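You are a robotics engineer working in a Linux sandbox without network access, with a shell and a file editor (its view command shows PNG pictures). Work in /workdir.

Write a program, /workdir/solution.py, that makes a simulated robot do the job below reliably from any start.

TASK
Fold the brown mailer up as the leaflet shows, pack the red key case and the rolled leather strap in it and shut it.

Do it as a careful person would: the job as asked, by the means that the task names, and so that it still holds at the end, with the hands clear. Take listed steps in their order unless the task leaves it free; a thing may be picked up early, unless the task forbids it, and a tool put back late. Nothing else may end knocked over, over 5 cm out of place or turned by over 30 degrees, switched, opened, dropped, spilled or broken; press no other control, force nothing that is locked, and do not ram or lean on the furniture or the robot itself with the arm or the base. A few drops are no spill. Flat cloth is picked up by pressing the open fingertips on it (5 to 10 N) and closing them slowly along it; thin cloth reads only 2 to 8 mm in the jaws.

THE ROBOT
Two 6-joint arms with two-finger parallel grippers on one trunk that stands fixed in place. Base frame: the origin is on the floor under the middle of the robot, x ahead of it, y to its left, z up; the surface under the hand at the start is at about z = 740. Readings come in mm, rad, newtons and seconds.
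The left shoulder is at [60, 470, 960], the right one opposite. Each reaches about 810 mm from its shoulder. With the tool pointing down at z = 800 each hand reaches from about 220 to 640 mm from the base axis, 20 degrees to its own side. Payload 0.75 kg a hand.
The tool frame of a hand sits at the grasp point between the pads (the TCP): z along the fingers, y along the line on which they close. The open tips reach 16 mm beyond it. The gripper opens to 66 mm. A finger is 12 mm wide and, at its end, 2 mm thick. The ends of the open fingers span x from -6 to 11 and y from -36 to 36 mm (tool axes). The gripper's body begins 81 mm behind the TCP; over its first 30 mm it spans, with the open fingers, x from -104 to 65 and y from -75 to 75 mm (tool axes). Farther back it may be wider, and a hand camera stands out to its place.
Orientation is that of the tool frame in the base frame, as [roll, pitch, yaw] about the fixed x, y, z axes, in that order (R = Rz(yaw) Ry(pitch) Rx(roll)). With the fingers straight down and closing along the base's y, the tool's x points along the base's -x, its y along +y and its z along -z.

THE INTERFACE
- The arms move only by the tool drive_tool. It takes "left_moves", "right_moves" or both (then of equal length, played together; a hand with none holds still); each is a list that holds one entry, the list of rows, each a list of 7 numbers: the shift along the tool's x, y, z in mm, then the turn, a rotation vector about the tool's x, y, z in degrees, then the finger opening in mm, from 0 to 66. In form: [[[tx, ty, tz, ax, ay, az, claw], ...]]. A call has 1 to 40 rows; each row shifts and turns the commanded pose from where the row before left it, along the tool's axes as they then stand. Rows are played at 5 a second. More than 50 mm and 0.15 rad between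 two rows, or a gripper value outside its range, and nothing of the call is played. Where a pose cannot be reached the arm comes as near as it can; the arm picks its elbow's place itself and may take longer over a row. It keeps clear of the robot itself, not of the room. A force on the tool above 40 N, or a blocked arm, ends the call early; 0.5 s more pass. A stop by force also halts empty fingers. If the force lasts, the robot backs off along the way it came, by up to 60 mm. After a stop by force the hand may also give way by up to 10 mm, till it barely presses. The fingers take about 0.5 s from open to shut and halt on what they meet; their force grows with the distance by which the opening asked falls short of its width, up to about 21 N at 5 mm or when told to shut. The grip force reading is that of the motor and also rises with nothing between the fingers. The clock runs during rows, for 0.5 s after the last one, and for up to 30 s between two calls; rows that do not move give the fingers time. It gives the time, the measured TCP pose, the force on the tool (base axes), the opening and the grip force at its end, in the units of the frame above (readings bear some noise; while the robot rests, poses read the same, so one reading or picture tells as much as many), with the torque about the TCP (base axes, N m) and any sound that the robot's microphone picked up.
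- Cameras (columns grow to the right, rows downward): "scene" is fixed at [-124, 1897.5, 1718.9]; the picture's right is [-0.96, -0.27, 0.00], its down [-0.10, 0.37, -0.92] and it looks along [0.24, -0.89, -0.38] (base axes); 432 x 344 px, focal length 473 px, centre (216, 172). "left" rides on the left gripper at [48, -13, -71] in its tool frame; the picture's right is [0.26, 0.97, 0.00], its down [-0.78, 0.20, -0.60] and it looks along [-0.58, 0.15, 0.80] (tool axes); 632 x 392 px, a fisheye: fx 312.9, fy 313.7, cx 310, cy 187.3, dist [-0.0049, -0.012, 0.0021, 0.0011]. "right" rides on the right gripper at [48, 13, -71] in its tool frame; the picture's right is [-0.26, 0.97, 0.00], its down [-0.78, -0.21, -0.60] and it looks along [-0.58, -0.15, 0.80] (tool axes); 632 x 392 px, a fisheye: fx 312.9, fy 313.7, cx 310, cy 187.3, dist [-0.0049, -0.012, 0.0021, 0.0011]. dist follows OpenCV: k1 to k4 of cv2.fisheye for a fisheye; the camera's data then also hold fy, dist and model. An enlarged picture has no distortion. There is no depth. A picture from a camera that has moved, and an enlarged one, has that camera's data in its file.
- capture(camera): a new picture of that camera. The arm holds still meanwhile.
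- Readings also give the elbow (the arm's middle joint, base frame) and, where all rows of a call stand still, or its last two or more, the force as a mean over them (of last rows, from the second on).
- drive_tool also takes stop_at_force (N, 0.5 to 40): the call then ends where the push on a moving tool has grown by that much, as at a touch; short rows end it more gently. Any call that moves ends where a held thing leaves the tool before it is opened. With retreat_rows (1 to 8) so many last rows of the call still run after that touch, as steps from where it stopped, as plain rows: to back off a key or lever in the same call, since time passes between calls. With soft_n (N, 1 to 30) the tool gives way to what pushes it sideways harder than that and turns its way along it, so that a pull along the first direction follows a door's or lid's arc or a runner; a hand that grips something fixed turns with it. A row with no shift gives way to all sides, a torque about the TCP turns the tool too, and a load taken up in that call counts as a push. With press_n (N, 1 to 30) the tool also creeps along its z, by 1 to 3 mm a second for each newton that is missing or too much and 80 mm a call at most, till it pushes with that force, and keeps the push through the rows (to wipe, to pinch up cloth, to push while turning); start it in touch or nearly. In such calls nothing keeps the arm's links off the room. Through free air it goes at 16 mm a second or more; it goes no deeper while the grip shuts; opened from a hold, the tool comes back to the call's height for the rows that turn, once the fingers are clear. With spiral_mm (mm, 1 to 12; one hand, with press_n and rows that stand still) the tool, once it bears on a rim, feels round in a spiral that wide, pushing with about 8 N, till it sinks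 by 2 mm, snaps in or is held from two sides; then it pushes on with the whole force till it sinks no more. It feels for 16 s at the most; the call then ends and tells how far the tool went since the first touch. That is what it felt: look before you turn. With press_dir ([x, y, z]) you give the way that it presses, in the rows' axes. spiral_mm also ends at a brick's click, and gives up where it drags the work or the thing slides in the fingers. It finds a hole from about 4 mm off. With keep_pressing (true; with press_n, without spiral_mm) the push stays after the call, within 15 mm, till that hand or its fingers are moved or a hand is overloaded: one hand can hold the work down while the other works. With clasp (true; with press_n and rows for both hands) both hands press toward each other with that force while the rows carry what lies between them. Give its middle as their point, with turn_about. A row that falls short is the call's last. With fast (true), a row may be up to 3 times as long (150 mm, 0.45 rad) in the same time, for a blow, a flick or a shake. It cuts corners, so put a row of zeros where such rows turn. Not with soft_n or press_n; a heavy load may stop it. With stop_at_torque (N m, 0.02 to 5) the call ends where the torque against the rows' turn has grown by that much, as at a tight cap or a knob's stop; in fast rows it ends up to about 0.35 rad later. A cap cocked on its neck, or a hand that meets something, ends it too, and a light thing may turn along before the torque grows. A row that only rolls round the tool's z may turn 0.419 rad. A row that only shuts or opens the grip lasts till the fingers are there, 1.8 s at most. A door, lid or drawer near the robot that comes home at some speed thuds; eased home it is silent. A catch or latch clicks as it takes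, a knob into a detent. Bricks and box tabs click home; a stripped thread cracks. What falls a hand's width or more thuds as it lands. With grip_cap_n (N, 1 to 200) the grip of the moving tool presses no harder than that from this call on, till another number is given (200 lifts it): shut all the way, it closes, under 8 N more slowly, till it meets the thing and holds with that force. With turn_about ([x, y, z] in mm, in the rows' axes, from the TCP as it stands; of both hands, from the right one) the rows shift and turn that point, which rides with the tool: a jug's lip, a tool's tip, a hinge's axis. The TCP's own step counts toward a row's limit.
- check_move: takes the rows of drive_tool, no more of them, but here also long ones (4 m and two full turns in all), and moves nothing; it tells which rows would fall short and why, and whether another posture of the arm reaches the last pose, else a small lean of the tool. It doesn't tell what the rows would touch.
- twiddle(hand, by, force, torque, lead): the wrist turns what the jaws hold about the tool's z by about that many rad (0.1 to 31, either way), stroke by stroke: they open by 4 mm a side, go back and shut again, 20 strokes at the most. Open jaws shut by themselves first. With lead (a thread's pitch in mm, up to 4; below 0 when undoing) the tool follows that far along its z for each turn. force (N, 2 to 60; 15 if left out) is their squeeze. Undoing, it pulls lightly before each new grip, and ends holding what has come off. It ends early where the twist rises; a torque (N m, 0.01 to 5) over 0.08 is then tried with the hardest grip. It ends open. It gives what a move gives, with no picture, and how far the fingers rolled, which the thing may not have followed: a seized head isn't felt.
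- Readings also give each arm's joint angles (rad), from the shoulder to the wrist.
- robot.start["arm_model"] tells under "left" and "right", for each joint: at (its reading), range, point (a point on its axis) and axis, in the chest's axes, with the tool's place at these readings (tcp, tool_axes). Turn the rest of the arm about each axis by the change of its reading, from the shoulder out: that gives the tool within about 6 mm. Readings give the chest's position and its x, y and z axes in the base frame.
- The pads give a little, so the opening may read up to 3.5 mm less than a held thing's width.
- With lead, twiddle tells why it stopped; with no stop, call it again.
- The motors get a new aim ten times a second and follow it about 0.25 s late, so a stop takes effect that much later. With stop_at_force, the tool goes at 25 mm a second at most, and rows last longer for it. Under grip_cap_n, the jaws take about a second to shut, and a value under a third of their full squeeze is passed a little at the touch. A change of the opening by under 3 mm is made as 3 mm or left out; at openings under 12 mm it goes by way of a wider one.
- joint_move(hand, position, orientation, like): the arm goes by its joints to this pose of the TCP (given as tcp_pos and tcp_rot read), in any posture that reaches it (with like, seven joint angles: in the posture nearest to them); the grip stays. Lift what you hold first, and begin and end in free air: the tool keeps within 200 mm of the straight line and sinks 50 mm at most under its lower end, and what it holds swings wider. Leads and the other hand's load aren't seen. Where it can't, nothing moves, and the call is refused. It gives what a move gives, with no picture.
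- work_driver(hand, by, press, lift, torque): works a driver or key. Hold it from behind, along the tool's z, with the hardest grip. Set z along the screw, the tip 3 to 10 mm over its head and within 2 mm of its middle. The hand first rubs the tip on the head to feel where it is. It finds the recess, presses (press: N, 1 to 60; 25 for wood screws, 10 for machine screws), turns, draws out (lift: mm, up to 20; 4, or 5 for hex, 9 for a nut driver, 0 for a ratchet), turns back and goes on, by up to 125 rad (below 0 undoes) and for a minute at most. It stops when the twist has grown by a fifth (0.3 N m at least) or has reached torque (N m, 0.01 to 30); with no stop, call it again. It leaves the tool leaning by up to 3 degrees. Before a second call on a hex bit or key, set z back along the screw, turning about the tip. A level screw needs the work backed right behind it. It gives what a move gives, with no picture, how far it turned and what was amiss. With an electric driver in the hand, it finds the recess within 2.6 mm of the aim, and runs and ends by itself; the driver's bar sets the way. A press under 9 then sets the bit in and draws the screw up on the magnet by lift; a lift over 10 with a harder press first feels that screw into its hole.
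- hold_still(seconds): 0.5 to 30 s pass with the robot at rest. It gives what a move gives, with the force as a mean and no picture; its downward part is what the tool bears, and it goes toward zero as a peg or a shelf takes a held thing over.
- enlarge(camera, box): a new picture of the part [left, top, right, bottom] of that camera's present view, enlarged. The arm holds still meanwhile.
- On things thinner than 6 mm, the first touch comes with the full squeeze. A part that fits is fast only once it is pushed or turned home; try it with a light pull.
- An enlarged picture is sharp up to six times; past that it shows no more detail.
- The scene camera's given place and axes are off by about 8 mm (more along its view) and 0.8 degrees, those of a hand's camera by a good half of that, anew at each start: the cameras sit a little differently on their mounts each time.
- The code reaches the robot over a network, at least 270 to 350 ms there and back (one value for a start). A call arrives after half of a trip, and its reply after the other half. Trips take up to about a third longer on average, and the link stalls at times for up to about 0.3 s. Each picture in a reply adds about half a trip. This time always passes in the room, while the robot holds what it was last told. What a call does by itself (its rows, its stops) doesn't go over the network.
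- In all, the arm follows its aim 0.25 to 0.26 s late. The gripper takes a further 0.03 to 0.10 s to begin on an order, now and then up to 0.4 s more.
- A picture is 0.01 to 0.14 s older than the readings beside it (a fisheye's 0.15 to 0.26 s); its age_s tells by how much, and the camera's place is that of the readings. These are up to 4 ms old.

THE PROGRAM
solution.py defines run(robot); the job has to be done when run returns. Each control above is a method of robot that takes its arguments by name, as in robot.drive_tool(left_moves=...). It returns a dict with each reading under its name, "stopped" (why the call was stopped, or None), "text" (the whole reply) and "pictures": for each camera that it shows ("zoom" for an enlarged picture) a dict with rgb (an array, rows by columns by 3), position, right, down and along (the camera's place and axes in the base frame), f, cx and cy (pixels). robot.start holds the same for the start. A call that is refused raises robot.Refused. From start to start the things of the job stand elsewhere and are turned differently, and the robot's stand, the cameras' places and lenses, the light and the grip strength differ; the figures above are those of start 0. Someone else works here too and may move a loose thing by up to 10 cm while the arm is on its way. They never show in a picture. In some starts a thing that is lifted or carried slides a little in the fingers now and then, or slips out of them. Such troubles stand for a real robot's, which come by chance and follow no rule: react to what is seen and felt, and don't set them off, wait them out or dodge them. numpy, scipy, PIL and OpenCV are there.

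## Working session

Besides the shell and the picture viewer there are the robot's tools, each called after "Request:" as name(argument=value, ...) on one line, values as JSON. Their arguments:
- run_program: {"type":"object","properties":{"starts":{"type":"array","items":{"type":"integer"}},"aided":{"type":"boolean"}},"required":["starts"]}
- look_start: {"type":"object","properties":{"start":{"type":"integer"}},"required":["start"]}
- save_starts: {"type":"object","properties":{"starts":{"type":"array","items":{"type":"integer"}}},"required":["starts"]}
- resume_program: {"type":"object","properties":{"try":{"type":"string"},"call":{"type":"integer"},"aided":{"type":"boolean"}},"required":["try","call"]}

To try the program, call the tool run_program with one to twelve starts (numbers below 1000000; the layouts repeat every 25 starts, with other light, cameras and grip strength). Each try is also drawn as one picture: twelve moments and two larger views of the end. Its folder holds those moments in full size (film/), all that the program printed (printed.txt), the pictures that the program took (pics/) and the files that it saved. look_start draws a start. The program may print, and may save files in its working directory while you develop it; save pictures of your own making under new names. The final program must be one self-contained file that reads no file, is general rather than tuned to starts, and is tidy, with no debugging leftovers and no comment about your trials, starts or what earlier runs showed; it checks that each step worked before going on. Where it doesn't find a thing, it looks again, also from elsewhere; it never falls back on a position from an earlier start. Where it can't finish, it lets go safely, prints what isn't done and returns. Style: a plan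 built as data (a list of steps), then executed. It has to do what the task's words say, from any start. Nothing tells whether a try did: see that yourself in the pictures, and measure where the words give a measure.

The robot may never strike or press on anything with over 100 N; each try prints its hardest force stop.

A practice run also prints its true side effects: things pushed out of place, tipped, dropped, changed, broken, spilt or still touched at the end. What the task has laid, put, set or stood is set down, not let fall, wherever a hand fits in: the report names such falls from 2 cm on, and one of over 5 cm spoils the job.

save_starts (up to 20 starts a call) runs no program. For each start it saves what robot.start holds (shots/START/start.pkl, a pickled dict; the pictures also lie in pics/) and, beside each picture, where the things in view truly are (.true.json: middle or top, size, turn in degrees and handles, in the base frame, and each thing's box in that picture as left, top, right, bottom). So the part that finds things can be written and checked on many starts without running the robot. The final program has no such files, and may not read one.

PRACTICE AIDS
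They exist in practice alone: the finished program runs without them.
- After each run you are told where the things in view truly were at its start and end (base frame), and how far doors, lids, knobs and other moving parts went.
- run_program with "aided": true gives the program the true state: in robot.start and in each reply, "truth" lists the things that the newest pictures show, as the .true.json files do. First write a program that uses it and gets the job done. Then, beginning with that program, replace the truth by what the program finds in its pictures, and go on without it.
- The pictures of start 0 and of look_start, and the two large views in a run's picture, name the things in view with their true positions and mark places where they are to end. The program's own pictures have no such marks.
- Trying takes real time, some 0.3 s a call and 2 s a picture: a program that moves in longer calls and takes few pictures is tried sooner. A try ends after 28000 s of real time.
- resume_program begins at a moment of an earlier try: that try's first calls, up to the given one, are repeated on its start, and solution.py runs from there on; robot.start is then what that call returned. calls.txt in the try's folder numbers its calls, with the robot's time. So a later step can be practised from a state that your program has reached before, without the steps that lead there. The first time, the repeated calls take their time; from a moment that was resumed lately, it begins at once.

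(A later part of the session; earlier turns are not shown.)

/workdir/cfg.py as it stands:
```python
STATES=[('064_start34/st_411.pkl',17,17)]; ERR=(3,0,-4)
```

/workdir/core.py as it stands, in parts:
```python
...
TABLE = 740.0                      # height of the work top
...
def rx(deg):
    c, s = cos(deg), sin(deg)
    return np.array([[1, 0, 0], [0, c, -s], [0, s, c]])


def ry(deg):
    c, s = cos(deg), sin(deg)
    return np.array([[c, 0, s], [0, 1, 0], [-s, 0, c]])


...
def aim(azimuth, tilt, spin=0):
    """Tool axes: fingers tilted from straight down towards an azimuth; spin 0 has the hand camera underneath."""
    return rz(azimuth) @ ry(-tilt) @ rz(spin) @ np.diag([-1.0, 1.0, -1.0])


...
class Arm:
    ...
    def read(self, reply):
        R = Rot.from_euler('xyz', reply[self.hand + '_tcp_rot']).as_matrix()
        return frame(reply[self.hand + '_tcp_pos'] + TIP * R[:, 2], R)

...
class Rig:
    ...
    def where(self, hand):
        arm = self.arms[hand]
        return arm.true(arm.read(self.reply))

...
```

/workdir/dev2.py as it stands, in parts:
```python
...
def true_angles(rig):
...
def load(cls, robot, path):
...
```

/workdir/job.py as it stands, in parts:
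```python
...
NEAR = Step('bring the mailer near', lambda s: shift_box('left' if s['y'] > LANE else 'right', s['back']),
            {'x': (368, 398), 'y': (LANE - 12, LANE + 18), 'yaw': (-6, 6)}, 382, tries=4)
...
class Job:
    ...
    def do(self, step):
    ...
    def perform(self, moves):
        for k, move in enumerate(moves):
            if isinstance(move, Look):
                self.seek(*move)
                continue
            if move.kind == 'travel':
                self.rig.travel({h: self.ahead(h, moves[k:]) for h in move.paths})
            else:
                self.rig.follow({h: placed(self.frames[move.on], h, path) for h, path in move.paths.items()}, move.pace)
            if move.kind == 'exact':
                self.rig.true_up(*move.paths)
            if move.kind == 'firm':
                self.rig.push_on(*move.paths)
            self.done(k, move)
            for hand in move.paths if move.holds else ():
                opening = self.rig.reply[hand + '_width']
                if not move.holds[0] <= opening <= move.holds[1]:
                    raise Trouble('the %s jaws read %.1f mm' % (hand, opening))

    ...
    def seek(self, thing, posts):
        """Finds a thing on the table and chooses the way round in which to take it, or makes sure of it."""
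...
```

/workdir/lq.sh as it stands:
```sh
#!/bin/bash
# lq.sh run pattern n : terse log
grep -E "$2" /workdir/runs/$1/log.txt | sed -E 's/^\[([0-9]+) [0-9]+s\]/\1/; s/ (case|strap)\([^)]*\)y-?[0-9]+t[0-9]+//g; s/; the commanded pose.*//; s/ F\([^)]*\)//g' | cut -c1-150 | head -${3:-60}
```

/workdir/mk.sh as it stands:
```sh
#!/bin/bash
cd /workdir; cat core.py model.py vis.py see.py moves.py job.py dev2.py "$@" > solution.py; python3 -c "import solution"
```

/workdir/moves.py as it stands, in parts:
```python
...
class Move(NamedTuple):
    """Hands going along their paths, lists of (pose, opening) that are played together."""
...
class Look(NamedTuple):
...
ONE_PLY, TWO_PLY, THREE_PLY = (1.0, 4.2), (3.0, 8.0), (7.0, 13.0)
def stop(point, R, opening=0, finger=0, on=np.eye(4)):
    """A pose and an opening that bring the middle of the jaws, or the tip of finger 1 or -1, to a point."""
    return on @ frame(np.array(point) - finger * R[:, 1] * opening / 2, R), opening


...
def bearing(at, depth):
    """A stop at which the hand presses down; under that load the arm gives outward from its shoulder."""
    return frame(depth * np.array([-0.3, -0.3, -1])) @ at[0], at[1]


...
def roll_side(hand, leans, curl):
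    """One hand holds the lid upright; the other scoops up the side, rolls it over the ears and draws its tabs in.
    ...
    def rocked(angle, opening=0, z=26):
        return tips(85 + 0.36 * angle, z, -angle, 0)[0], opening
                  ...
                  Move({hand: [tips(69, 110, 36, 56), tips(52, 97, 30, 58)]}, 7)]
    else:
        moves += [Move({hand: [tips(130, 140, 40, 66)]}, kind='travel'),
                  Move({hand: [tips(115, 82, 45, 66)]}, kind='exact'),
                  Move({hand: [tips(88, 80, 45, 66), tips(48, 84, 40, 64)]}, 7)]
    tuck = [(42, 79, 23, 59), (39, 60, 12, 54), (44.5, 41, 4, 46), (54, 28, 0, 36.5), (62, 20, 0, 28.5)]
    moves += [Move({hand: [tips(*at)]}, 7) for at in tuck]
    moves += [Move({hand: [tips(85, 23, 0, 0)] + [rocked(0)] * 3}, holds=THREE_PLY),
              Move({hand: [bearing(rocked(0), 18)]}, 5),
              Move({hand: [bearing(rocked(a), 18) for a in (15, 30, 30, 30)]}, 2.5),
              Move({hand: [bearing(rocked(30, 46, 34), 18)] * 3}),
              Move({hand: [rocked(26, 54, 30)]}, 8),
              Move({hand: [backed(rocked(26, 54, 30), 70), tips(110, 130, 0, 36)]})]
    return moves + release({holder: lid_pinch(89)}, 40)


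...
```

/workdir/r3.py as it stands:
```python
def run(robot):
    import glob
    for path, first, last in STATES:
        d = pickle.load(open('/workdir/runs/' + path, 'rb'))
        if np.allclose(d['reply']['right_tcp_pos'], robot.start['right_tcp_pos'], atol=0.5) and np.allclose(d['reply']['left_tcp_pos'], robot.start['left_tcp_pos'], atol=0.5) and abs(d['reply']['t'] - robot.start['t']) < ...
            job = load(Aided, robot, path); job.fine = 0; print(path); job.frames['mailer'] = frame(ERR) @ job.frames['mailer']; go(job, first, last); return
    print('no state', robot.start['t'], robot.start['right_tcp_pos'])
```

```bash
cd /workdir; for s in 25 26 27 28 29 30 31 32 38 40 41 42; do echo "-- $s"; grep -E 's(8|10) 2[1-4]p' runs/069_start$s/log.txt | head -8 | grep -E ' 2[23]p' | sed -E 's/^\[([0-9]+) [0-9]+s\]/\1/; s/(back|front|lid|[LR]backE|[LR]frontE|[LR]inner|[LR]outer|[LR]top)=[0-9-]+ ?//g' | cut -c1-130; done
```

```text
-- 25
242 s8 22p box(372 -22 3)y-1t2  {90.2 69.3 180.0} |l e(4 -5 13) F(0 -2 17) w8.4
243 s8 23p box(373 -23 3)y1t2 {90.4 79.5 180.4} |l e(1 -11 13) F(-4 8 15) w25.8
286 s10 22p box(373 -20 3)y0t1  {90.3 73.3 180.2} |r e(6 2 13) F(-1 -1 22) w8.4
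287 s10 23p box(375 -19 3)y-2t2 {90.4 83.2 180.4} |r e(5 10 15) F(-6 -12 18) w24.7
-- 26
243 s8 22p box(378 -10 2)y0t1  {90.1 68.7 180.1} |l e(4 -4 10) F(1 0 17) w8.1
244 s8 23p box(380 -13 2)y2t1 {90.4 76.3 180.3} |l e(2 -12 10) F(-4 9 13) w25.9
-- 27
245 s8 22p box(384 -19 3)y-1t2  {90.3 67.7 180.0} |l e(5 -5 12) F(2 -5 14) w8.4
246 s8 23p box(386 -20 3)y1t2 {90.4 77.4 180.2} |l e(3 -11 12) F(-3 8 11) w26.8
289 s10 22p box(384 -18 3)y-1t2  {90.3 73.5 180.2} |r e(4 4 9) F(1 2 17) w8.4
290 s10 23p box(388 -16 6)y-3t3 {90.4 81.9 180.4} |r e(3 12 16) F(-6 -14 23) w24.0
-- 28
245 s8 22p box(380 -18 3)y-1t2 {90.3 68.5 180.1} |l e(4 -4 10) F(1 -1 16) w8.3
246 s8 23p box(382 -21 3)y1t2 {90.4 80.8 180.4} |l e(2 -11 10) F(-3 7 12) w27.2
292 s10 22p box(384 -16 3)y0t2 {90.3 74.1 180.2} |r e(6 6 16) F(-1 -1 25) w8.3
293 s10 23p box(386 -14 4)y-3t2 {90.4 83.9 180.5} |r e(3 14 18) F(-8 -15 22) w23.4
-- 29
243 s8 22p box(390 -25 3)y-1t2  {90.2 67.9 180.0} |l e(4 -5 11) F(1 -1 16) w8.2
244 s8 23p box(392 -26 3)y1t2 {90.4 73.7 180.1} |l e(3 -10 11) F(-2 5 11) w26.2
-- 30
239 s8 22p box(384 -13 2)y0t1 {90.2 70.8 180.1} |l e(3 -6 14) F(0 0 18) w8.5
240 s8 23p box(385 -16 4)y3t2 {90.4 79.5 180.4} |l e(1 -14 17) F(-7 14 19) w23.5
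285 s10 22p box(382 -10 3)y2t2  {90.3 68.3 180.0} |r e(3 4 13) F(-3 -1 20) w8.2
286 s10 23p box(386 -8 4)y-1t2 {90.4 82.8 180.4} |r e(2 13 17) F(-7 -10 19) w23.5
-- 31
252 s8 22p box(384 -14 4)y-1t2  {90.4 69.3 180.0} |l e(7 -5 18) F(-2 2 20) w8.3
253 s8 23p box(387 -17 2)y2t2 {90.4 82.6 180.4} |l e(6 -14 18) F(-4 7 13) w23.9
299 s10 22p box(384 -9 3)y1t2 {90.3 72.6 180.1} |r e(6 6 15) F(-1 -1 23) w8.3
300 s10 23p box(385 -5 4)y-2t2 {90.4 88.0 180.5} |r e(2 15 17) F(-6 -14 21) w23.4
-- 32
264 s8 22p box(382 -16 3)y0t2  {90.3 68.9 180.0} |l e(5 -7 15) F(0 -1 18) w8.6
265 s8 23p box(383 -17 2)y2t2 {90.4 78.5 180.3} |l e(3 -13 15) F(-4 7 12) w25.4
311 s10 22p box(379 -11 3)y2t2  {90.2 71.7 180.1} |r e(6 6 13) F(-1 0 18) w8.2
312 s10 23p box(382 -10 4)y-1t2 {90.4 83.4 180.5} |r e(4 13 17) F(-6 -12 19) w23.8
-- 38
247 s8 22p box(385 -17 2)y-1t1 {90.3 69.1 180.0} |l e(5 -5 14) F(-2 1 19) w8.4
248 s8 23p box(386 -18 2)y1t1 {90.4 79.8 180.4} |l e(2 -12 13) F(-5 10 14) w25.5
292 s10 22p box(386 -14 3)y1t2 {90.3 73.4 180.2} |r e(8 6 17) F(0 -1 23) w8.4
293 s10 23p box(388 -11 3)y-2t2 {90.4 88.3 180.4} |r e(4 15 18) F(-7 -11 20) w23.1
-- 40
279 s8 22p box(386 -14 3)y-2t2  {90.3 68.2 180.0} |l e(6 -6 12) F(0 0 18) w8.2
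280 s8 23p box(388 -17 3)y1t2 {90.4 81.2 180.5} |l e(3 -14 13) F(-6 11 17) w24.7
325 s10 22p box(387 -9 3)y0t2 {90.3 71.6 180.1} |r e(6 5 17) F(-1 -1 24) w8.3
326 s10 23p box(389 -7 3)y-3t2 {90.4 90.2 180.5} |r e(3 13 18) F(-5 -10 19) w23.4
-- 41
272 s8 22p box(375 -18 2)y0t1  {90.0 68.9 180.1} |l e(4 -8 15) F(-1 -2 16) w8.1
273 s8 23p box(376 -19 2)y2t1 {90.4 80.6 180.4} |l e(3 -15 15) F(-3 7 12) w24.3
316 s10 22p box(377 -16 3)y1t2 {90.3 80.4 180.4} |r e(5 5 16) F(-3 -2 24) w8.5
317 s10 23p box(379 -14 3)y-2t2 {90.4 85.2 180.4} |r e(3 14 18) F(-6 -13 22) w22.9
-- 42
239 s8 22p box(386 -17 3)y-2t2  {90.3 69.1 180.0} |l e(6 -5 13) F(-2 1 20) w8.4
240 s8 23p box(388 -20 3)y1t2 {90.4 81.0 180.4} |l e(2 -13 14) F(-4 9 15) w24.6
283 s10 22p box(384 -12 3)y-1t2  {90.3 72.5 180.1} |r e(5 4 14) F(0 1 21) w8.2
284 s10 23p box(386 -9 4)y-4t2 {90.4 88.2 180.5} |r e(2 13 16) F(-5 -11 20) w23.6
```

```bash
cd /workdir; grep -E 's8 (1[2-6])p' runs/069_start29/log.txt | sed -n 6,20p | cut -c1-170; grep -n "TEXT" runs/069_start25/log.txt | head; grep -o '"grip[^,]*' -r shots/13/*.json | head -3
```

```text
[267 586s] s8 14p box(390 -21 1)y-2t1  {90.1 66.2 179.9} |l e(3 -6 11) F(-1 -1 17) w8.2
[268 594s] s8 15p box(390 -22 2)y0t1 front=82 Linner=108 Ltop=72 {90.4 71.6 180.1} |l e(1 -11 10) F(-5 10 13) w26.6
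[269 596s] s8 16p box(385 -19 1)y-1t1 back=88 Ltop=66 |l e(-1 -6 3) F(5 -11 -3) w45.9
[291 640s] s8 12p Linner=99 Ltop=62 {88.9 61.5 160.3} |l e(1 -1 2) F(0 -1 4) w28.3
[292 642s] s8 13p box(384 -17 3)y-1t1 LbackE=90 LfrontE=90 Linner=116 Louter=90 Ltop=64 {90.2 64.2 179.8} |l e(0 1 -3) F(6 -10 -9) w8.2
[293 644s] s8 14p box(384 -18 1)y-1t0  {90.2 64.1 179.8} |l e(5 -6 12) F(0 -2 15) w8.2
[294 651s] s8 15p box(383 -18 2)y0t1 front=82 Linner=111 Ltop=69 {90.4 69.2 180.0} |l e(3 -10 12) F(-4 8 11) w26.2
[295 653s] s8 16p box(379 -15 1)y0t0 Ltop=65 |l e(-1 -4 3) F(5 -13 -6) w46.5
[317 698s] s8 12p LfrontE=89 Linner=100 Ltop=61 {89.0 60.8 161.2} |l e(1 -1 1) F(0 -1 4) w29.4
[318 700s] s8 13p box(381 -13 3)y-1t0 front=81 LbackE=90 Linner=116 Louter=90 Ltop=64 {90.2 63.8 179.8} |l e(0 1 -3) F(5 -10 -8) w8.2
[319 702s] s8 14p box(381 -14 1)y-1t1  {90.3 63.6 179.8} |l e(6 -6 12) F(0 -2 16) w8.2
[320 709s] s8 15p box(381 -16 2)y0t1 Linner=111 Ltop=69 {90.4 69.0 180.0} |l e(3 -12 12) F(-3 7 12) w25.9
[321 711s] s8 16p box(377 -13 1)y-1t0 Ltop=66 |l e(0 -5 3) F(6 -12 -5) w46.4
183:  TEXT 243 ['heard: click, click']
226:  TEXT 287 ['heard: click, click']
332:  TEXT 420 ['stopped in row 12 (right hand): the held thing left the tool; the commanded pose is now the measured one']
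334:  TEXT 423 ['stopped in row 4 (right hand): the held thing left the tool; the commanded pose is now the measured one']grep: shots/13/*.json: No such file or directory
```

```bash
cd /workdir; cp moves.py old/moves_ctx10a.py; cp job.py old/job_ctx10a.py
python3 - <<'E'
s=open('moves.py').read()
old='''              Move({hand: [bearing(rocked(0), 18)]}, 5),
              Move({hand: [bearing(rocked(a), 18) for a in (15, 30, 30, 30)]}, 2.5),
              Move({hand: [bearing(rocked(30, 46, 34), 18)] * 3}),
'''
new='''              Move({hand: [bearing(rocked(0), 18)]}, 5),
              Move({hand: [bearing(rocked(a), 18) for a in (15, 30, 30, 30)]}, 2.5)]
    for depth in (26, 33):
        moves += [Move({hand: [bearing(rocked(5), depth - 8), bearing(rocked(5), depth)]}, 6, 'till it clicks'),
                  Move({hand: [bearing(rocked(a), depth) for a in (15, 30, 30, 30)]}, 2.5, 'till it clicks')]
    moves += [Move({hand: [bearing(rocked(30), 18)] + [bearing(rocked(30, 46, 34), 18)] * 3}),
'''
assert old in s
s=s.replace(old,new)
open('moves.py','w').write(s)
s=open('job.py').read()
old='''                self.seek(*move)
                continue
'''
new='''                self.seek(*move)
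                continue
            if move.kind == 'till it clicks' and self.rig.clicks >= 2:
                continue
'''
assert old in s
open('job.py','w').write(s.replace(old,new))
E
echo "STATES=[('069_start29/st_206.pkl',8,9),('069_start26/st_204.pkl',8,9)]; ERR=(0,0,0)" > cfg.py; ./mk.sh cfg.py r3.py; ls runs/069_start29/st_*.pkl | tr '\n' ' '; cat runs/069_start41/printed.txt; ./lq.sh 069_start41 's12|SEEK|LET|TEXT' 30
```

```text
runs/069_start29/st_107.pkl runs/069_start29/st_121.pkl runs/069_start29/st_140.pkl runs/069_start29/st_171.pkl runs/069_start29/st_206.pkl runs/069_start29/st_216.pkl runs/069_start29/st_252.pkl runs/069_start29/st_276.pkl runs/069_start29/st_302.pkl runs/069_start29/st_328.pkl runs/069_start29/st_35.pkl runs/069_start29/st_46.pkl runs/069_start29/st_59.pkl runs/069_start29/st_73.pkl runs/069_start29/st_95.pkl   after s0 {'left back ear': 8}
pack the key case: the right hand cannot reach [ 330. -416.  787.], joints [  12.   13.   62.   -6.   10. -175.]
  let go at s12 344
letting go: the right hand cannot reach [ 323. -418.  758.], joints [  12.   20.   70. -196.   -4.   15.]
letting go: the right hand cannot reach [ 323. -418.  758.], joints [  12.   20.   70. -196.   -4.   15.]
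letting go: the right hand cannot reach [ 323. -418.  758.], joints [  12.   20.   70. -196.   -4.   15.]
  let go at s12 347
letting go: the arm was stopped: out of reach
letting go: the arm was stopped: out of reach
letting go: the arm was stopped: out of reach
GAVE UP at 12 the arm was stopped: out of reach
  TEXT 268 ['stopped in row 2 (left hand): the held thing left the tool
  TEXT 273 ['heard: click, click']
  TEXT 316 ['heard: click, click']
336 s12 0t  |r e(0 -1 1) w66.0
  SEEK key case {'x': 330, 'y': -417, 'yaw': 5} true (array([ 331.9, -415.6,  748. ]), 5.0)
338 s12 1t  |r e(0 -2 0) w66.0
  SEEK key case {'x': 330, 'y': -418, 'yaw': 6} true (array([ 331.9, -415.6,  748. ]), 5.0)
341 s12 3e  |r e(0 -1 0) w66.0
  SEEK key case {'x': 331, 'y': -417, 'yaw': 8} true (array([ 331.9, -415.6,  748. ]), 5.0)
343 s12 5p  |r e(-2 -1 -1) w66.0
344 s12 6p  |r e(-1 -1 0) w45.3
  LET GO
  TEXT 345 ["right hand out of reach, approached as far as the arm can: row 3 (row 3: the arm would meet the robot's body; short by 9.0 mm and 0.052 r
  LET GO
  TEXT 348 ["right hand out of reach, approached as far as the arm can: row 4 (row 4: the arm would meet the robot's body; short by 8.0 mm and 0.0 rad
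  TEXT 350 ["right hand out of reach, approached as far as the arm can: row 4 (row 4: the arm would meet the robot's body; short by 7.0 mm and 0.0 rad
  TEXT 352 ["right hand out of reach, approached as far as the arm can: row 4 (row 4: the arm would meet the robot's body; short by 6.0 mm and 0.0 rad
```

Request:
resume_program(try="069_start29", call=206, aided=true)

```text
start 29: the program ran to its end; ended at 810 s after 139 calls; force stops 0; side effects: none; picture: runs/070_start29/film.png
truly, at the start (base frame, mm): brown mailer middle [367.0, -119.0, 741.0], turned -107.0 degrees; red key case middle [349.0, -371.0, 748.0], turned -9.0 degrees; brown mailer inside top [370.0, -120.0, 743.0], turned -107.0 degrees; rolled leather strap middle [370.0, 283.0, 751.0], turned -90.0 degrees; brown mailer right back ear middle [416.0, -247.0, 741.0], turned to 0.0 degrees (shut 90.0, open 0.0); brown mailer right wall top middle [322.0, -267.0, 741.0], turned to 0.0 degrees (shut 90.0, open 0.0); brown mailer right inner wall middle [312.0, -300.0, 741.0], turned to 0.0 degrees (shut 90.0, open 0.0); brown mailer right outer wall middle [332.0, -234.0, 741.0], turned to -0.0 degrees (shut 90.0, open 0.0); brown mailer right lid wing middle [500.0, -263.0, 741.0], turned to 0.0 degrees (shut 90.0, open 0.0); brown mailer left inner wall middle [421.0, 63.0, 741.0], turned to 0.0 degrees (shut 90.0, open 0.0); brown mailer left front ear middle [317.0, 10.0, 741.0], turned to -0.0 degrees (shut 90.0, open 0.0); brown mailer left wall top middle [411.0, 30.0, 741.0], turned to 0.0 degrees (shut 90.0, open 0.0); brown mailer left outer wall middle [401.0, -4.0, 741.0], turned to -0.0 degrees (shut 90.0, open 0.0); brown mailer back wall middle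 [449.0, -143.0, 741.0], turned to -0.0 degrees (shut 90.0, open 0.0); brown mailer right front ear middle [255.0, -199.0, 741.0], turned to -0.0 degrees (shut 90.0, open 0.0); brown mailer lid middle [529.0, -167.0, 741.0], turned to -0.0 degrees (shut 90.0, open 0.0)
truly, at the end (base frame, mm): brown mailer middle [379.0, -17.0, 741.0], turned -91.0 degrees; red key case middle [349.0, -371.0, 748.0], turned -9.0 degrees; brown mailer inside top [383.0, -17.0, 743.0], turned -91.0 degrees; rolled leather strap middle [370.0, 283.0, 751.0], turned -90.0 degrees; brown mailer left wall top middle [382.0, 111.0, 794.0], turned to 42.4 degrees (shut 90.0, open 0.0); brown mailer left inner wall middle [381.0, 80.0, 806.0], turned to 71.2 degrees (shut 90.0, open 0.0); brown mailer right front ear middle [342.0, -100.0, 775.0], turned to 92.4 degrees (shut 90.0, open 0.0); brown mailer left front ear middle [345.0, 71.0, 775.0], turned to 85.1 degrees (shut 90.0, open 0.0); brown mailer right inner wall middle [375.0, -206.0, 743.0], turned to 0.2 degrees (shut 90.0, open 0.0); brown mailer right lid wing middle [454.0, -118.0, 855.0], turned to 0.6 degrees (shut 90.0, open 0.0); brown mailer left lid wing middle [458.0, 82.0, 855.0], turned to 1.0 degrees (shut 90.0, open 0.0); brown mailer left outer wall middle [382.0, 91.0, 766.0], turned to 51.6 degrees (shut 90.0, open 0.0); brown mailer right wall top middle [376.0, -171.0, 742.0], turned to 0.3 degrees (shut 90.0, open 0.0); brown mailer right outer wall middle [377.0, -137.0, 742.0], turned to 0.7 degrees (shut 90.0, open 0.0); brown mailer right back ear middle [414.0, -101.0, 776.0], turned to 92.7 degrees (shut 90.0, open 0.0); brown mailer left back ear middle [418.0, 68.0, 776.0], turned to 89.5 degrees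 (shut 90.0, open 0.0)
truly, parts that move: brown mailer right back ear turns from 90 (shut) to 0 (open) degrees: 0 at the start, -36.8 to 172 on the way, 92.7 at the end; brown mailer right wall top turns from 90 (shut) to 0 (open) degrees: 0 at the start, 0 to 0.4 on the way, 0.3 at the end; brown mailer right inner wall turns from 90 (shut) to 0 (open) degrees: 0 at the start, 0 to 0.3 on the way, 0.2 at the end; brown mailer right outer wall turns from 90 (shut) to 0 (open) degrees: -0 at the start, -0 to 5.3 on the way, 0.7 at the end; brown mailer right lid wing turns from 90 (shut) to 0 (open) degrees: 0 at the start, 0 to 0.9 on the way, 0.6 at the end; brown mailer left inner wall turns from 90 (shut) to 0 (open) degrees: 0 at the start, 0 to 119.8 on the way, 71.2 at the end; brown mailer left front ear turns from 90 (shut) to 0 (open) degrees: -0 at the start, -37.4 to 172 on the way, 85.1 at the end; brown mailer left wall top turns from 90 (shut) to 0 (open) degrees: 0 at the start, 0 to 80.2 on the way, 42.4 at the end
069_start29/st_206.pkl
  after s8 {'left outer': 52, 'left top': 46}
  after s8 {'left outer': 53, 'left top': 48}
  after s8 {'left outer': 53, 'left top': 52}
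  after s8 {'left outer': 52, 'left top': 45}
  let go at s8 345
GAVE UP at 8 cannot roll the left side over its ears
```

```bash
cd /workdir; grep -E 's8 .*(\{|w4[56])|TEXT' runs/070_start29/log.txt | sed -E 's/^\[([0-9]+) [0-9]+s\]/\1/; s/(back|front|lid|[LR]backE|[LR]frontE|[LR]inner|[LR]outer)=[0-9-]+ ?//g' | cut -c1-130 | head -26
```

```text
240 s8 18p box(391 -26 2)y-1t1 Ltop=80 |l e(1 -2 4) F(-4 6 4) w45.8
243 s8 21p box(390 -24 4)y-2t1 Ltop=68 {90.1 68.0 180.0} |l e(-1 2 -4) F(4 -8 -8) w8.2
244 s8 22p box(390 -25 3)y-2t1  {90.3 67.9 180.0} |l e(4 -5 12) F(1 -2 16) w8.2
245 s8 23p box(392 -26 2)y0t1 Ltop=74 {90.4 74.4 180.2} |l e(3 -11 11) F(-1 1 12) w26.2
246 s8 24t box(389 -23 2)y-2t1 Ltop=70 {90.3 69.5 180.0} |l e(5 -8 16) F(0 -2 20) w8.7
247 s8 25t box(392 -26 4)y1t2 Ltop=75 {90.4 74.9 180.2} |l e(4 -14 21) F(-7 14 21) w24.3
248 s8 26t box(387 -22 1)y-2t1 Ltop=73 {90.3 73.3 180.2} |l e(5 -8 18) F(-1 -1 21) w8.5
249 s8 27t box(390 -27 4)y1t2 Ltop=75 {90.4 75.2 180.3} |l e(4 -16 24) F(-7 14 24) w23.8
250 s8 28p box(386 -23 2)y-1t1 Ltop=69 |l e(0 -1 4) F(3 -7 -3) w46.0
270 s8 10p Ltop=53 |l e(-1 -1 -1) F(-1 2 3) w46.9
271 s8 11p box(387 -23 1)y-1t0 Ltop=59 {88.2 59.2 150.3} |l e(-2 -1 -1) F(-3 7 3) w36.3
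272 s8 12p box(387 -23 2)y-1t1 Ltop=63 {89.0 62.8 161.7} |l e(-3 -1 -2) F(-1 1 2) w29.5
273 s8 13p box(386 -19 3)y-1t0 Ltop=66 {90.1 66.3 179.9} |l e(-4 2 -6) F(5 -9 -10) w8.2
274 s8 14p box(385 -21 2)y-1t1  {90.1 66.3 179.9} |l e(2 -5 8) F(1 -3 14) w8.2
275 s8 15p box(386 -22 3)y0t2 Ltop=71 {90.4 70.9 180.1} |l e(0 -10 10) F(-4 10 14) w26.6
276 s8 16t box(382 -18 1)y-1t0 Ltop=65 {90.3 65.1 179.8} |l e(1 -7 9) F(0 -3 13) w8.8
277 s8 17t box(385 -23 2)y1t1  {90.4 65.5 179.9} |l e(2 -12 16) F(-5 11 18) w25.9
278 s8 18t box(379 -17 1)y-1t0 Ltop=62 {90.3 62.2 179.7} |l e(2 -8 14) F(-1 -2 19) w8.5
279 s8 19t box(382 -23 1)y1t0 Ltop=61 {90.4 60.7 179.6} |l e(3 -15 19) F(-6 11 22) w26.1
280 s8 20p box(380 -21 1)y0t0 |l e(-1 -2 2) F(6 -11 -3) w46.0
299 s8 10p box(383 -21 1)y-1t0 Ltop=49 |l e(-3 -1 -1) F(-5 7 3) w46.6
300 s8 11p Ltop=56 {88.3 56.0 151.0} |l e(-4 -1 -1) F(-4 7 3) w36.8
301 s8 12p box(384 -21 1)y-1t0 Ltop=61 {89.2 60.9 164.0} |l e(-2 0 -2) F(0 -2 4) w28.3
302 s8 13p box(382 -17 3)y-1t0 Ltop=63 {90.3 62.9 179.7} |l e(-4 0 -5) F(5 -10 -8) w8.2
303 s8 14p box(381 -18 1)y-1t1 {90.3 62.9 179.8} |l e(0 -6 9) F(0 -3 18) w8.2
304 s8 15p box(381 -19 2)y0t1 Ltop=68 {90.4 68.0 180.0} |l e(-1 -10 9) F(-3 6 12) w26.8
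```

```bash
cd /workdir; cat > an1.py <<'E'
import re,sys,glob
for run in sys.argv[1:]:
    A={}; out=[]
    for l in open('runs/%s/log.txt'%run):
        if not l.startswith('['): continue
        for k,v in re.findall(r'(\w+)=(-?\d+)',l): A[k]=int(v)
        m=re.search(r' s(8|10) (\d+)\w ',l)
        if m and '{' in l and len(out)<30 and int(m.group(2)) in (13,15,21,23):
            out.append('s%s.%s f%d b%d top%s'%(m.group(1),m.group(2),A['front'],A['back'],re.search(r'\{\S+ (\S+)',l).group(1)))
    print(run[-2:],' | '.join(out[:4]))
E
python3 an1.py $(ls -d runs/069_start* | xargs -n1 basename); python3 - <<'E'
import pickle,glob
for r in sorted(glob.glob('/workdir/runs/069_start*')):
    import re
    log=open(r+'/log.txt').read()
    print(r[-2:], re.findall(r'(left|right)_grasp',log)[:1], end=' ')
    print([l for l in open(r+'/calls.txt')][243][:150].strip())
    break
E
```

```text
25 s8.21 f82 b90 top69.4 | s8.23 f82 b90 top79.5 | s10.21 f88 b91 top73.0 | s10.23 f88 b91 top83.2
26 s8.21 f81 b89 top69.0 | s8.23 f82 b90 top76.3 | s8.13 f80 b88 top66.6 | s8.15 f82 b90 top73.0
27 s8.21 f82 b89 top67.6 | s8.23 f82 b89 top77.4 | s10.21 f88 b89 top73.1 | s10.23 f88 b92 top81.9
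28 s8.21 f83 b90 top68.5 | s8.23 f83 b90 top80.8 | s10.21 f87 b91 top72.4 | s10.23 f88 b91 top83.9
29 s8.21 f81 b90 top68.4 | s8.23 f82 b90 top73.7 | s8.13 f80 b90 top66.5 | s8.15 f82 b90 top71.6
30 s8.21 f82 b90 top69.3 | s8.23 f82 b90 top79.5 | s10.21 f88 b90 top68.2 | s10.23 f88 b92 top82.8
31 s8.21 f82 b90 top68.9 | s8.23 f82 b90 top82.6 | s10.21 f86 b91 top71.8 | s10.23 f88 b91 top88.0
32 s8.21 f82 b89 top68.8 | s8.23 f82 b90 top78.5 | s10.21 f88 b89 top71.8 | s10.23 f88 b92 top83.4
38 s8.21 f82 b91 top69.2 | s8.23 f82 b91 top79.8 | s10.21 f85 b91 top72.3 | s10.23 f88 b92 top88.3
40 s8.21 f82 b90 top68.6 | s8.23 f82 b90 top81.2 | s10.21 f87 b91 top70.8 | s10.23 f88 b91 top90.2
41 s8.21 f82 b88 top68.9 | s8.23 f82 b90 top80.6 | s10.21 f88 b89 top70.4 | s10.23 f88 b91 top85.2
42 s8.21 f82 b91 top68.9 | s8.23 f82 b91 top81.0 | s10.21 f88 b91 top72.6 | s10.23 f88 b91 top88.2
25 [] 244 545.0 s drive_tool
```

```bash
cd /workdir; cp old/moves_ctx10a.py moves.py; cp old/job_ctx10a.py job.py
cat > e0.py <<'E'
def pick(robot):
    for path in STATES:
        d = pickle.load(open('/workdir/runs/' + path, 'rb'))
        if np.allclose(d['reply']['right_tcp_pos'], robot.start['right_tcp_pos'], atol=0.5) and np.allclose(d['reply']['left_tcp_pos'], robot.start['left_tcp_pos'], atol=0.5) and abs(d['reply']['t'] - robot.start['t']) < 3:
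            return load(Aided, robot, path)
STATES = ['069_start29/st_206.pkl', '069_start26/st_204.pkl']
def tips(out, z, tilt, opening, u=8):
    lean = np.interp(tilt, (12, 23, 30), (30, 14, 5))
    return stop((u, -out, z), rx(tilt) @ ry(-lean) @ aim(90, 0, -90), opening, 1)
def rocked(angle, opening=0, z=26, u=8):
    return tips(85 + 0.36 * angle, z, -angle, 0, u)[0], opening
def upto_squeeze(job, hand='left'):
    s = job.state; moves = roll_side(hand, s['back'], sum(s[hand + ' ' + c] for c in ('outer', 'top', 'inner')))
    k = [i for i, m in enumerate(moves) if m.holds == THREE_PLY][0]
    job.name = 'sq'; job.perform(moves[:k + 1]); return moves[k + 1:]
def one(job, name, path, pace=5, hand='left'):
    job.name = name; job.perform([Move({hand: path}, pace)])
    A = true_angles(job.rig); r = job.rig.reply
    log('X %s out %.1f top %.1f sum %.1f front %.1f back %.1f w %.1f G %.0f F %s z %.0f clicks %d' % (name, A[hand + ' outer'], A[hand + ' top'], A[hand + ' top'] + A[hand + ' inner'], A['front'], A['back'],
        r[hand + '_width'], r[hand + '_grasp_force'], np.round(r[hand + '_ft_force']).astype(int), job.rig.where(hand)[2, 3] - TABLE, job.rig.clicks))
def snap(job, name, cam='right'):
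    cv2.imwrite(name + '.png', job.rig.robot.capture(camera=cam)['pictures'][cam]['rgb'][..., ::-1])
E
cat > e1.py <<'E'
def run(robot):
    job = pick(robot); job.index = 8; job.do(NEAR)
    rest = upto_squeeze(job); one(job, 'squeezed', [rocked(0)]); snap(job, 'a')
    one(job, 'pre', [bearing(rocked(0), 18)])
    for a in (8, 15, 22, 30): one(job, 'rock%d' % a, [bearing(rocked(a), 18)], 2.5)
    snap(job, 'b')
    for w in (22, 26, 29, 32, 36, 40): one(job, 'open%d' % w, [bearing(rocked(30, w), 15)] * 2)
    snap(job, 'c')
E
./mk.sh e0.py e1.py
```

```text
(no output)
```

Request:
resume_program(try="069_start29", call=206, aided=true)

```text
start 29: the program ran to its end; ended at 556 s after 54 calls; force stops 0; side effects: order box lid is still touched; order box left inner is still touched; order box front is still touched; picture: runs/071_start29/film.png
truly, at the start (base frame, mm): brown mailer middle [367.0, -119.0, 741.0], turned -107.0 degrees; red key case middle [349.0, -371.0, 748.0], turned -9.0 degrees; brown mailer inside top [370.0, -120.0, 743.0], turned -107.0 degrees; rolled leather strap middle [370.0, 283.0, 751.0], turned -90.0 degrees; brown mailer right back ear middle [416.0, -247.0, 741.0], turned to 0.0 degrees (shut 90.0, open 0.0); brown mailer right wall top middle [322.0, -267.0, 741.0], turned to 0.0 degrees (shut 90.0, open 0.0); brown mailer right inner wall middle [312.0, -300.0, 741.0], turned to 0.0 degrees (shut 90.0, open 0.0); brown mailer right outer wall middle [332.0, -234.0, 741.0], turned to -0.0 degrees (shut 90.0, open 0.0); brown mailer right lid wing middle [500.0, -263.0, 741.0], turned to 0.0 degrees (shut 90.0, open 0.0); brown mailer left inner wall middle [421.0, 63.0, 741.0], turned to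 0.0 degrees (shut 90.0, open 0.0); brown mailer left front ear middle [317.0, 10.0, 741.0], turned to -0.0 degrees (shut 90.0, open 0.0); brown mailer left wall top middle [411.0, 30.0, 741.0], turned to 0.0 degrees (shut 90.0, open 0.0); brown mailer left outer wall middle [401.0, -4.0, 741.0], turned to -0.0 degrees (shut 90.0, open 0.0); brown mailer back wall middle [449.0, -143.0, 741.0], turned to -0.0 degrees (shut 90.0, open 0.0); brown mailer right front ear middle [255.0, -199.0, 741.0], turned to -0.0 degrees (shut 90.0, open 0.0); brown mailer lid middle [529.0, -167.0, 741.0], turned to -0.0 degrees (shut 90.0, open 0.0)
truly, at the end (base frame, mm): brown mailer middle [386.0, -21.0, 744.0], turned -90.0 degrees; red key case middle [349.0, -371.0, 748.0], turned -9.0 degrees; brown mailer inside top [390.0, -21.0, 746.0], turned -90.0 degrees; rolled leather strap middle [370.0, 283.0, 751.0], turned -90.0 degrees; brown mailer left outer wall middle [385.0, 67.0, 777.0], turned to 89.7 degrees (shut 90.0, open 0.0); brown mailer left inner wall middle [385.0, 58.0, 780.0], turned to 109.7 degrees (shut 90.0, open 0.0); brown mailer right lid wing middle [438.0, -122.0, 862.0], turned to 0.7 degrees (shut 90.0, open 0.0); brown mailer left back ear middle [417.0, 64.0, 778.0], turned to 89.5 degrees (shut 90.0, open 0.0); brown mailer left wall top middle [383.0, 64.0, 809.0], turned to 65.5 degrees (shut 90.0, open 0.0); brown mailer left front ear middle [350.0, 64.0, 777.0], turned to 89.5 degrees (shut 90.0, open 0.0); brown mailer right back ear middle [416.0, -105.0, 777.0], turned to 92.9 degrees (shut 90.0, open 0.0); brown mailer lid middle [439.0, -22.0, 862.0], turned to 2.6 degrees (shut 90.0, open 0.0); brown mailer back wall middle [440.0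, -22.0, 779.0], turned to 86.6 degrees (shut 90.0, open 0.0); brown mailer front wall middle [326.0, -21.0, 773.0], turned to 81.3 degrees (shut 90.0, open 0.0); brown mailer left lid wing middle [439.0, 78.0, 863.0], turned to 1.2 degrees (shut 90.0, open 0.0); brown mailer right front ear middle [349.0, -105.0, 776.0], turned to 92.6 degrees (shut 90.0, open 0.0)
truly, parts that move: brown mailer right back ear turns from 90 (shut) to 0 (open) degrees: 0 at the start, 0 to 93 on the way, 92.9 at the end; brown mailer right wall top turns from 90 (shut) to 0 (open) degrees: 0 at the start, 0 to 0.1 on the way, 0.1 at the end; brown mailer right inner wall turns from 90 (shut) to 0 (open) degrees: 0 at the start, 0 to 0.1 on the way, 0.1 at the end; brown mailer right outer wall turns from 90 (shut) to 0 (open) degrees: -0 at the start, -0 to 4.8 on the way, 0.7 at the end; brown mailer right lid wing turns from 90 (shut) to 0 (open) degrees: 0 at the start, 0 to 0.8 on the way, 0.7 at the end; brown mailer left inner wall turns from 90 (shut) to 0 (open) degrees: 0 at the start, 0 to 113.2 on the way, 109.7 at the end; brown mailer left front ear turns from 90 (shut) to 0 (open) degrees: -0 at the start, -0 to 95.6 on the way, 89.5 at the end; brown mailer left wall top turns from 90 (shut) to 0 (open) degrees: 0 at the start, 0 to 78.7 on the way, 65.5 at the end
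```

```bash
cd /workdir; R=$(ls -d runs/* | tail -1); grep '^X' $R/log.txt
```

```text
X squeezed out 90.1 top 66.9 sum 179.9 front 81.6 back 90.1 w 8.2 G 27 F [ 5 -9 -8] z 23 clicks 0
X pre out 90.3 top 66.7 sum 179.9 front 81.6 back 90.1 w 8.2 G 27 F [ 1 -2 16] z 19 clicks 0
X rock8 out 90.4 top 69.0 sum 180.0 front 81.7 back 90.2 w 9.4 G 27 F [-3  5  9] z 19 clicks 0
X rock15 out 90.4 top 70.7 sum 180.1 front 81.8 back 90.2 w 12.8 G 27 F [-3  5 10] z 20 clicks 0
X rock22 out 90.4 top 72.7 sum 180.1 front 81.9 back 90.3 w 18.8 G 27 F [-3  6 11] z 19 clicks 0
X rock30 out 90.4 top 74.1 sum 180.2 front 82.0 back 90.3 w 25.9 G 27 F [-5  9 12] z 20 clicks 0
X open22 out 90.4 top 74.1 sum 180.2 front 82.0 back 90.3 w 26.2 G 17 F [-1  2  3] z 22 clicks 0
X open26 out 90.4 top 70.9 sum 180.1 front 82.0 back 87.2 w 29.2 G 13 F [1 2 4] z 21 clicks 0
X open29 out 90.4 top 67.9 sum 180.0 front 81.7 back 86.9 w 30.1 G 3 F [ 1 -3  2] z 21 clicks 0
X open32 out 90.1 top 66.5 sum 179.4 front 81.5 back 86.7 w 32.5 G 0 F [-2  5  4] z 21 clicks 0
X open36 out 89.9 top 65.8 sum 177.1 front 81.5 back 86.7 w 36.6 G 1 F [-1  2  2] z 21 clicks 0
X open40 out 89.7 top 65.5 sum 175.2 front 81.4 back 86.6 w 39.8 G 0 F [-2  4  2] z 21 clicks 0
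```

```bash
cd /workdir; python3 - <<'E'
import cv2,numpy as np
im=[cv2.imread('runs/071_start29/%s.png'%n) for n in 'bc']
cv2.imwrite('pics/tmp.png',np.hstack(im))
E
```

```text
(no output)
```

View /workdir/pics/tmp.png

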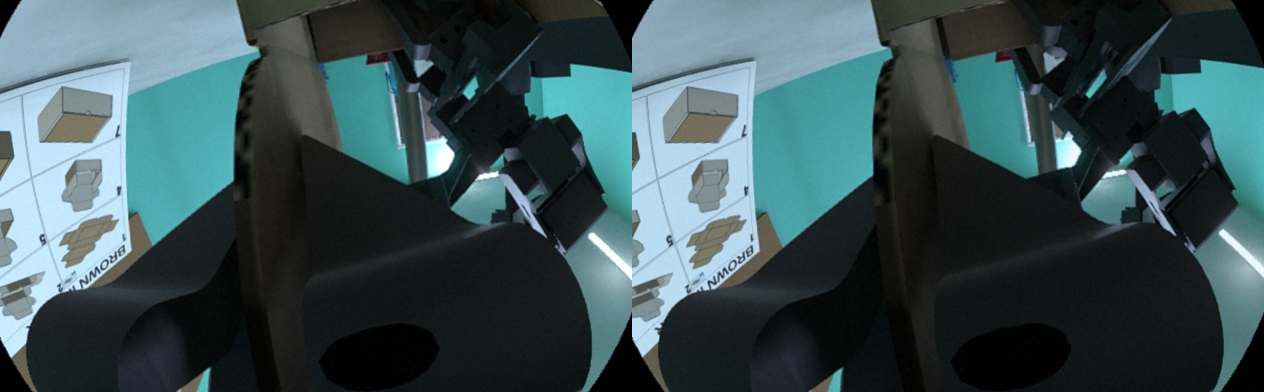

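```bash
cd /workdir; ls pics | tr '\n' ' ' | cut -c1-1500; cat vis.py | sed -n 1,75p
```

```text
a.png b.png blank.png blank_raw.png c.png m.png m1.png m2.png tmp.png 

# ---------------------------------------------------------------- pictures

def camera_mount(hand):
    s = SIDE[hand]
    right, along = np.array([0.2564 * s, 0.9666, 0]), np.array([-0.5767, 0.153 * s, 0.8025])
    R = Rot.from_matrix(np.column_stack([right, np.cross(along, right), along])).as_matrix()
    return frame((48, -12.7 * s, -71.3 - TIP), R)


def on_table(points):
    """Which points lie over the part of the table that the hands reach."""
    return (abs(points[..., 0] - 400) < 230) & (abs(points[..., 1]) < 580)


class View:
    """A picture of a hand camera, with its colours set right by the grey of the table."""

    def __init__(self, picture, arm):
        self.lens = picture
        self.arm = arm
        self.mount = camera_mount(arm.hand)
        axes = np.column_stack([picture[k] for k in ('right', 'down', 'along')])
        read = frame(picture['position'], Rot.from_matrix(axes).as_matrix()) @ inv(self.mount)
        self.joints = arm.solve(read, arm.joints)
        rgb = cv2.GaussianBlur(picture['rgb'].astype(np.float32), (0, 0), 0.7) + 1
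        self.rays = self.directions(np.stack(np.meshgrid(*map(np.arange, rgb.shape[1::-1])), -1))
        bright = rgb.mean(-1) > 0.6 * np.percentile(rgb.mean(-1), 85)
        table = rgb[bright & on_table(self.ground(TABLE))]
        warmth = table[:, 0] / table[:, 2]
        self.rgb = rgb * (160 / np.median(table[warmth <= np.percentile(warmth, 40)], 0))
        red, green, blue = np.moveaxis(self.rgb, -1, 0)
        self.light = self.rgb.mean(-1)
        dark = ((self.light < 62) & (red - blue < 9)).astype(np.uint8)
        self.hidden = cv2.dilate(cv2.morphologyEx(dark, cv2.MORPH_OPEN, np.ones((7, 7))), np.ones((5, 5))) > 0
        self.warm = np.where(self.hidden, np.nan, red - blue)
        self.card = np.clip((self.warm - np.interp(self.light, (40, 100, 165, 255), (9, 18, 22, 80))) / 8, -1, 1)

    def pose(self, errors=None):
        """The camera's true pose, given the arm's errors."""
        e = np.r_[self.arm.offsets, self.arm.shift, self.arm.mount] if errors is None else errors
        return frame(e[6:9]) @ self.arm.place(self.joints + e[:6]) @ self.mount @ frame(e[9:12], turn(e[12:]))

    def pixels(self, X):
        """Projects points given in the camera's frame."""
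        c = self.lens
        r = np.hypot(X[..., 0], X[..., 1]) + 1e-9
        a = np.arctan2(r, X[..., 2])
        s = a * np.polyval([*c['dist'][::-1], 1], a * a) / r
        return np.stack([c['cx'] + c['f'] * X[..., 0] * s, c['cy'] + c['fy'] * X[..., 1] * s], -1)

    def directions(self, pixels):
        """The rays of pixels, in the camera's frame."""
        c = self.lens
        xy = (pixels - (c['cx'], c['cy'])) / (c['f'], c['fy'])
        r = np.linalg.norm(xy, axis=-1, keepdims=True) + 1e-9
        a = np.linspace(0, 1.6, 200)
        a = np.interp(r, a * np.polyval([*c['dist'][::-1], 1], a * a), a)
        return np.float32(np.concatenate([xy * np.sin(a) / r, np.cos(a)], -1))

    def ground(self, height):
        """Where each pixel's ray meets a level plane."""
        eye = self.pose()
        rays = self.rays @ eye[:3, :3].T
        return eye[:3, 3] + rays * ((height - eye[2, 3]) / np.minimum(rays[..., 2:], -0.01))


def sample(image, pixels):
    flat = pixels.reshape(-1, pixels.shape[-2], 2).astype(np.float32)
    out = cv2.remap(image, flat[..., 0], flat[..., 1], cv2.INTER_LINEAR, borderValue=[np.nan] * 3)
    return out.reshape(pixels.shape[:-1] + image.shape[2:])


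def look_pose(hand, target, distance, R):
    """The hand's pose, with axes R, that shows the target just above the fingertips in its picture."""
```

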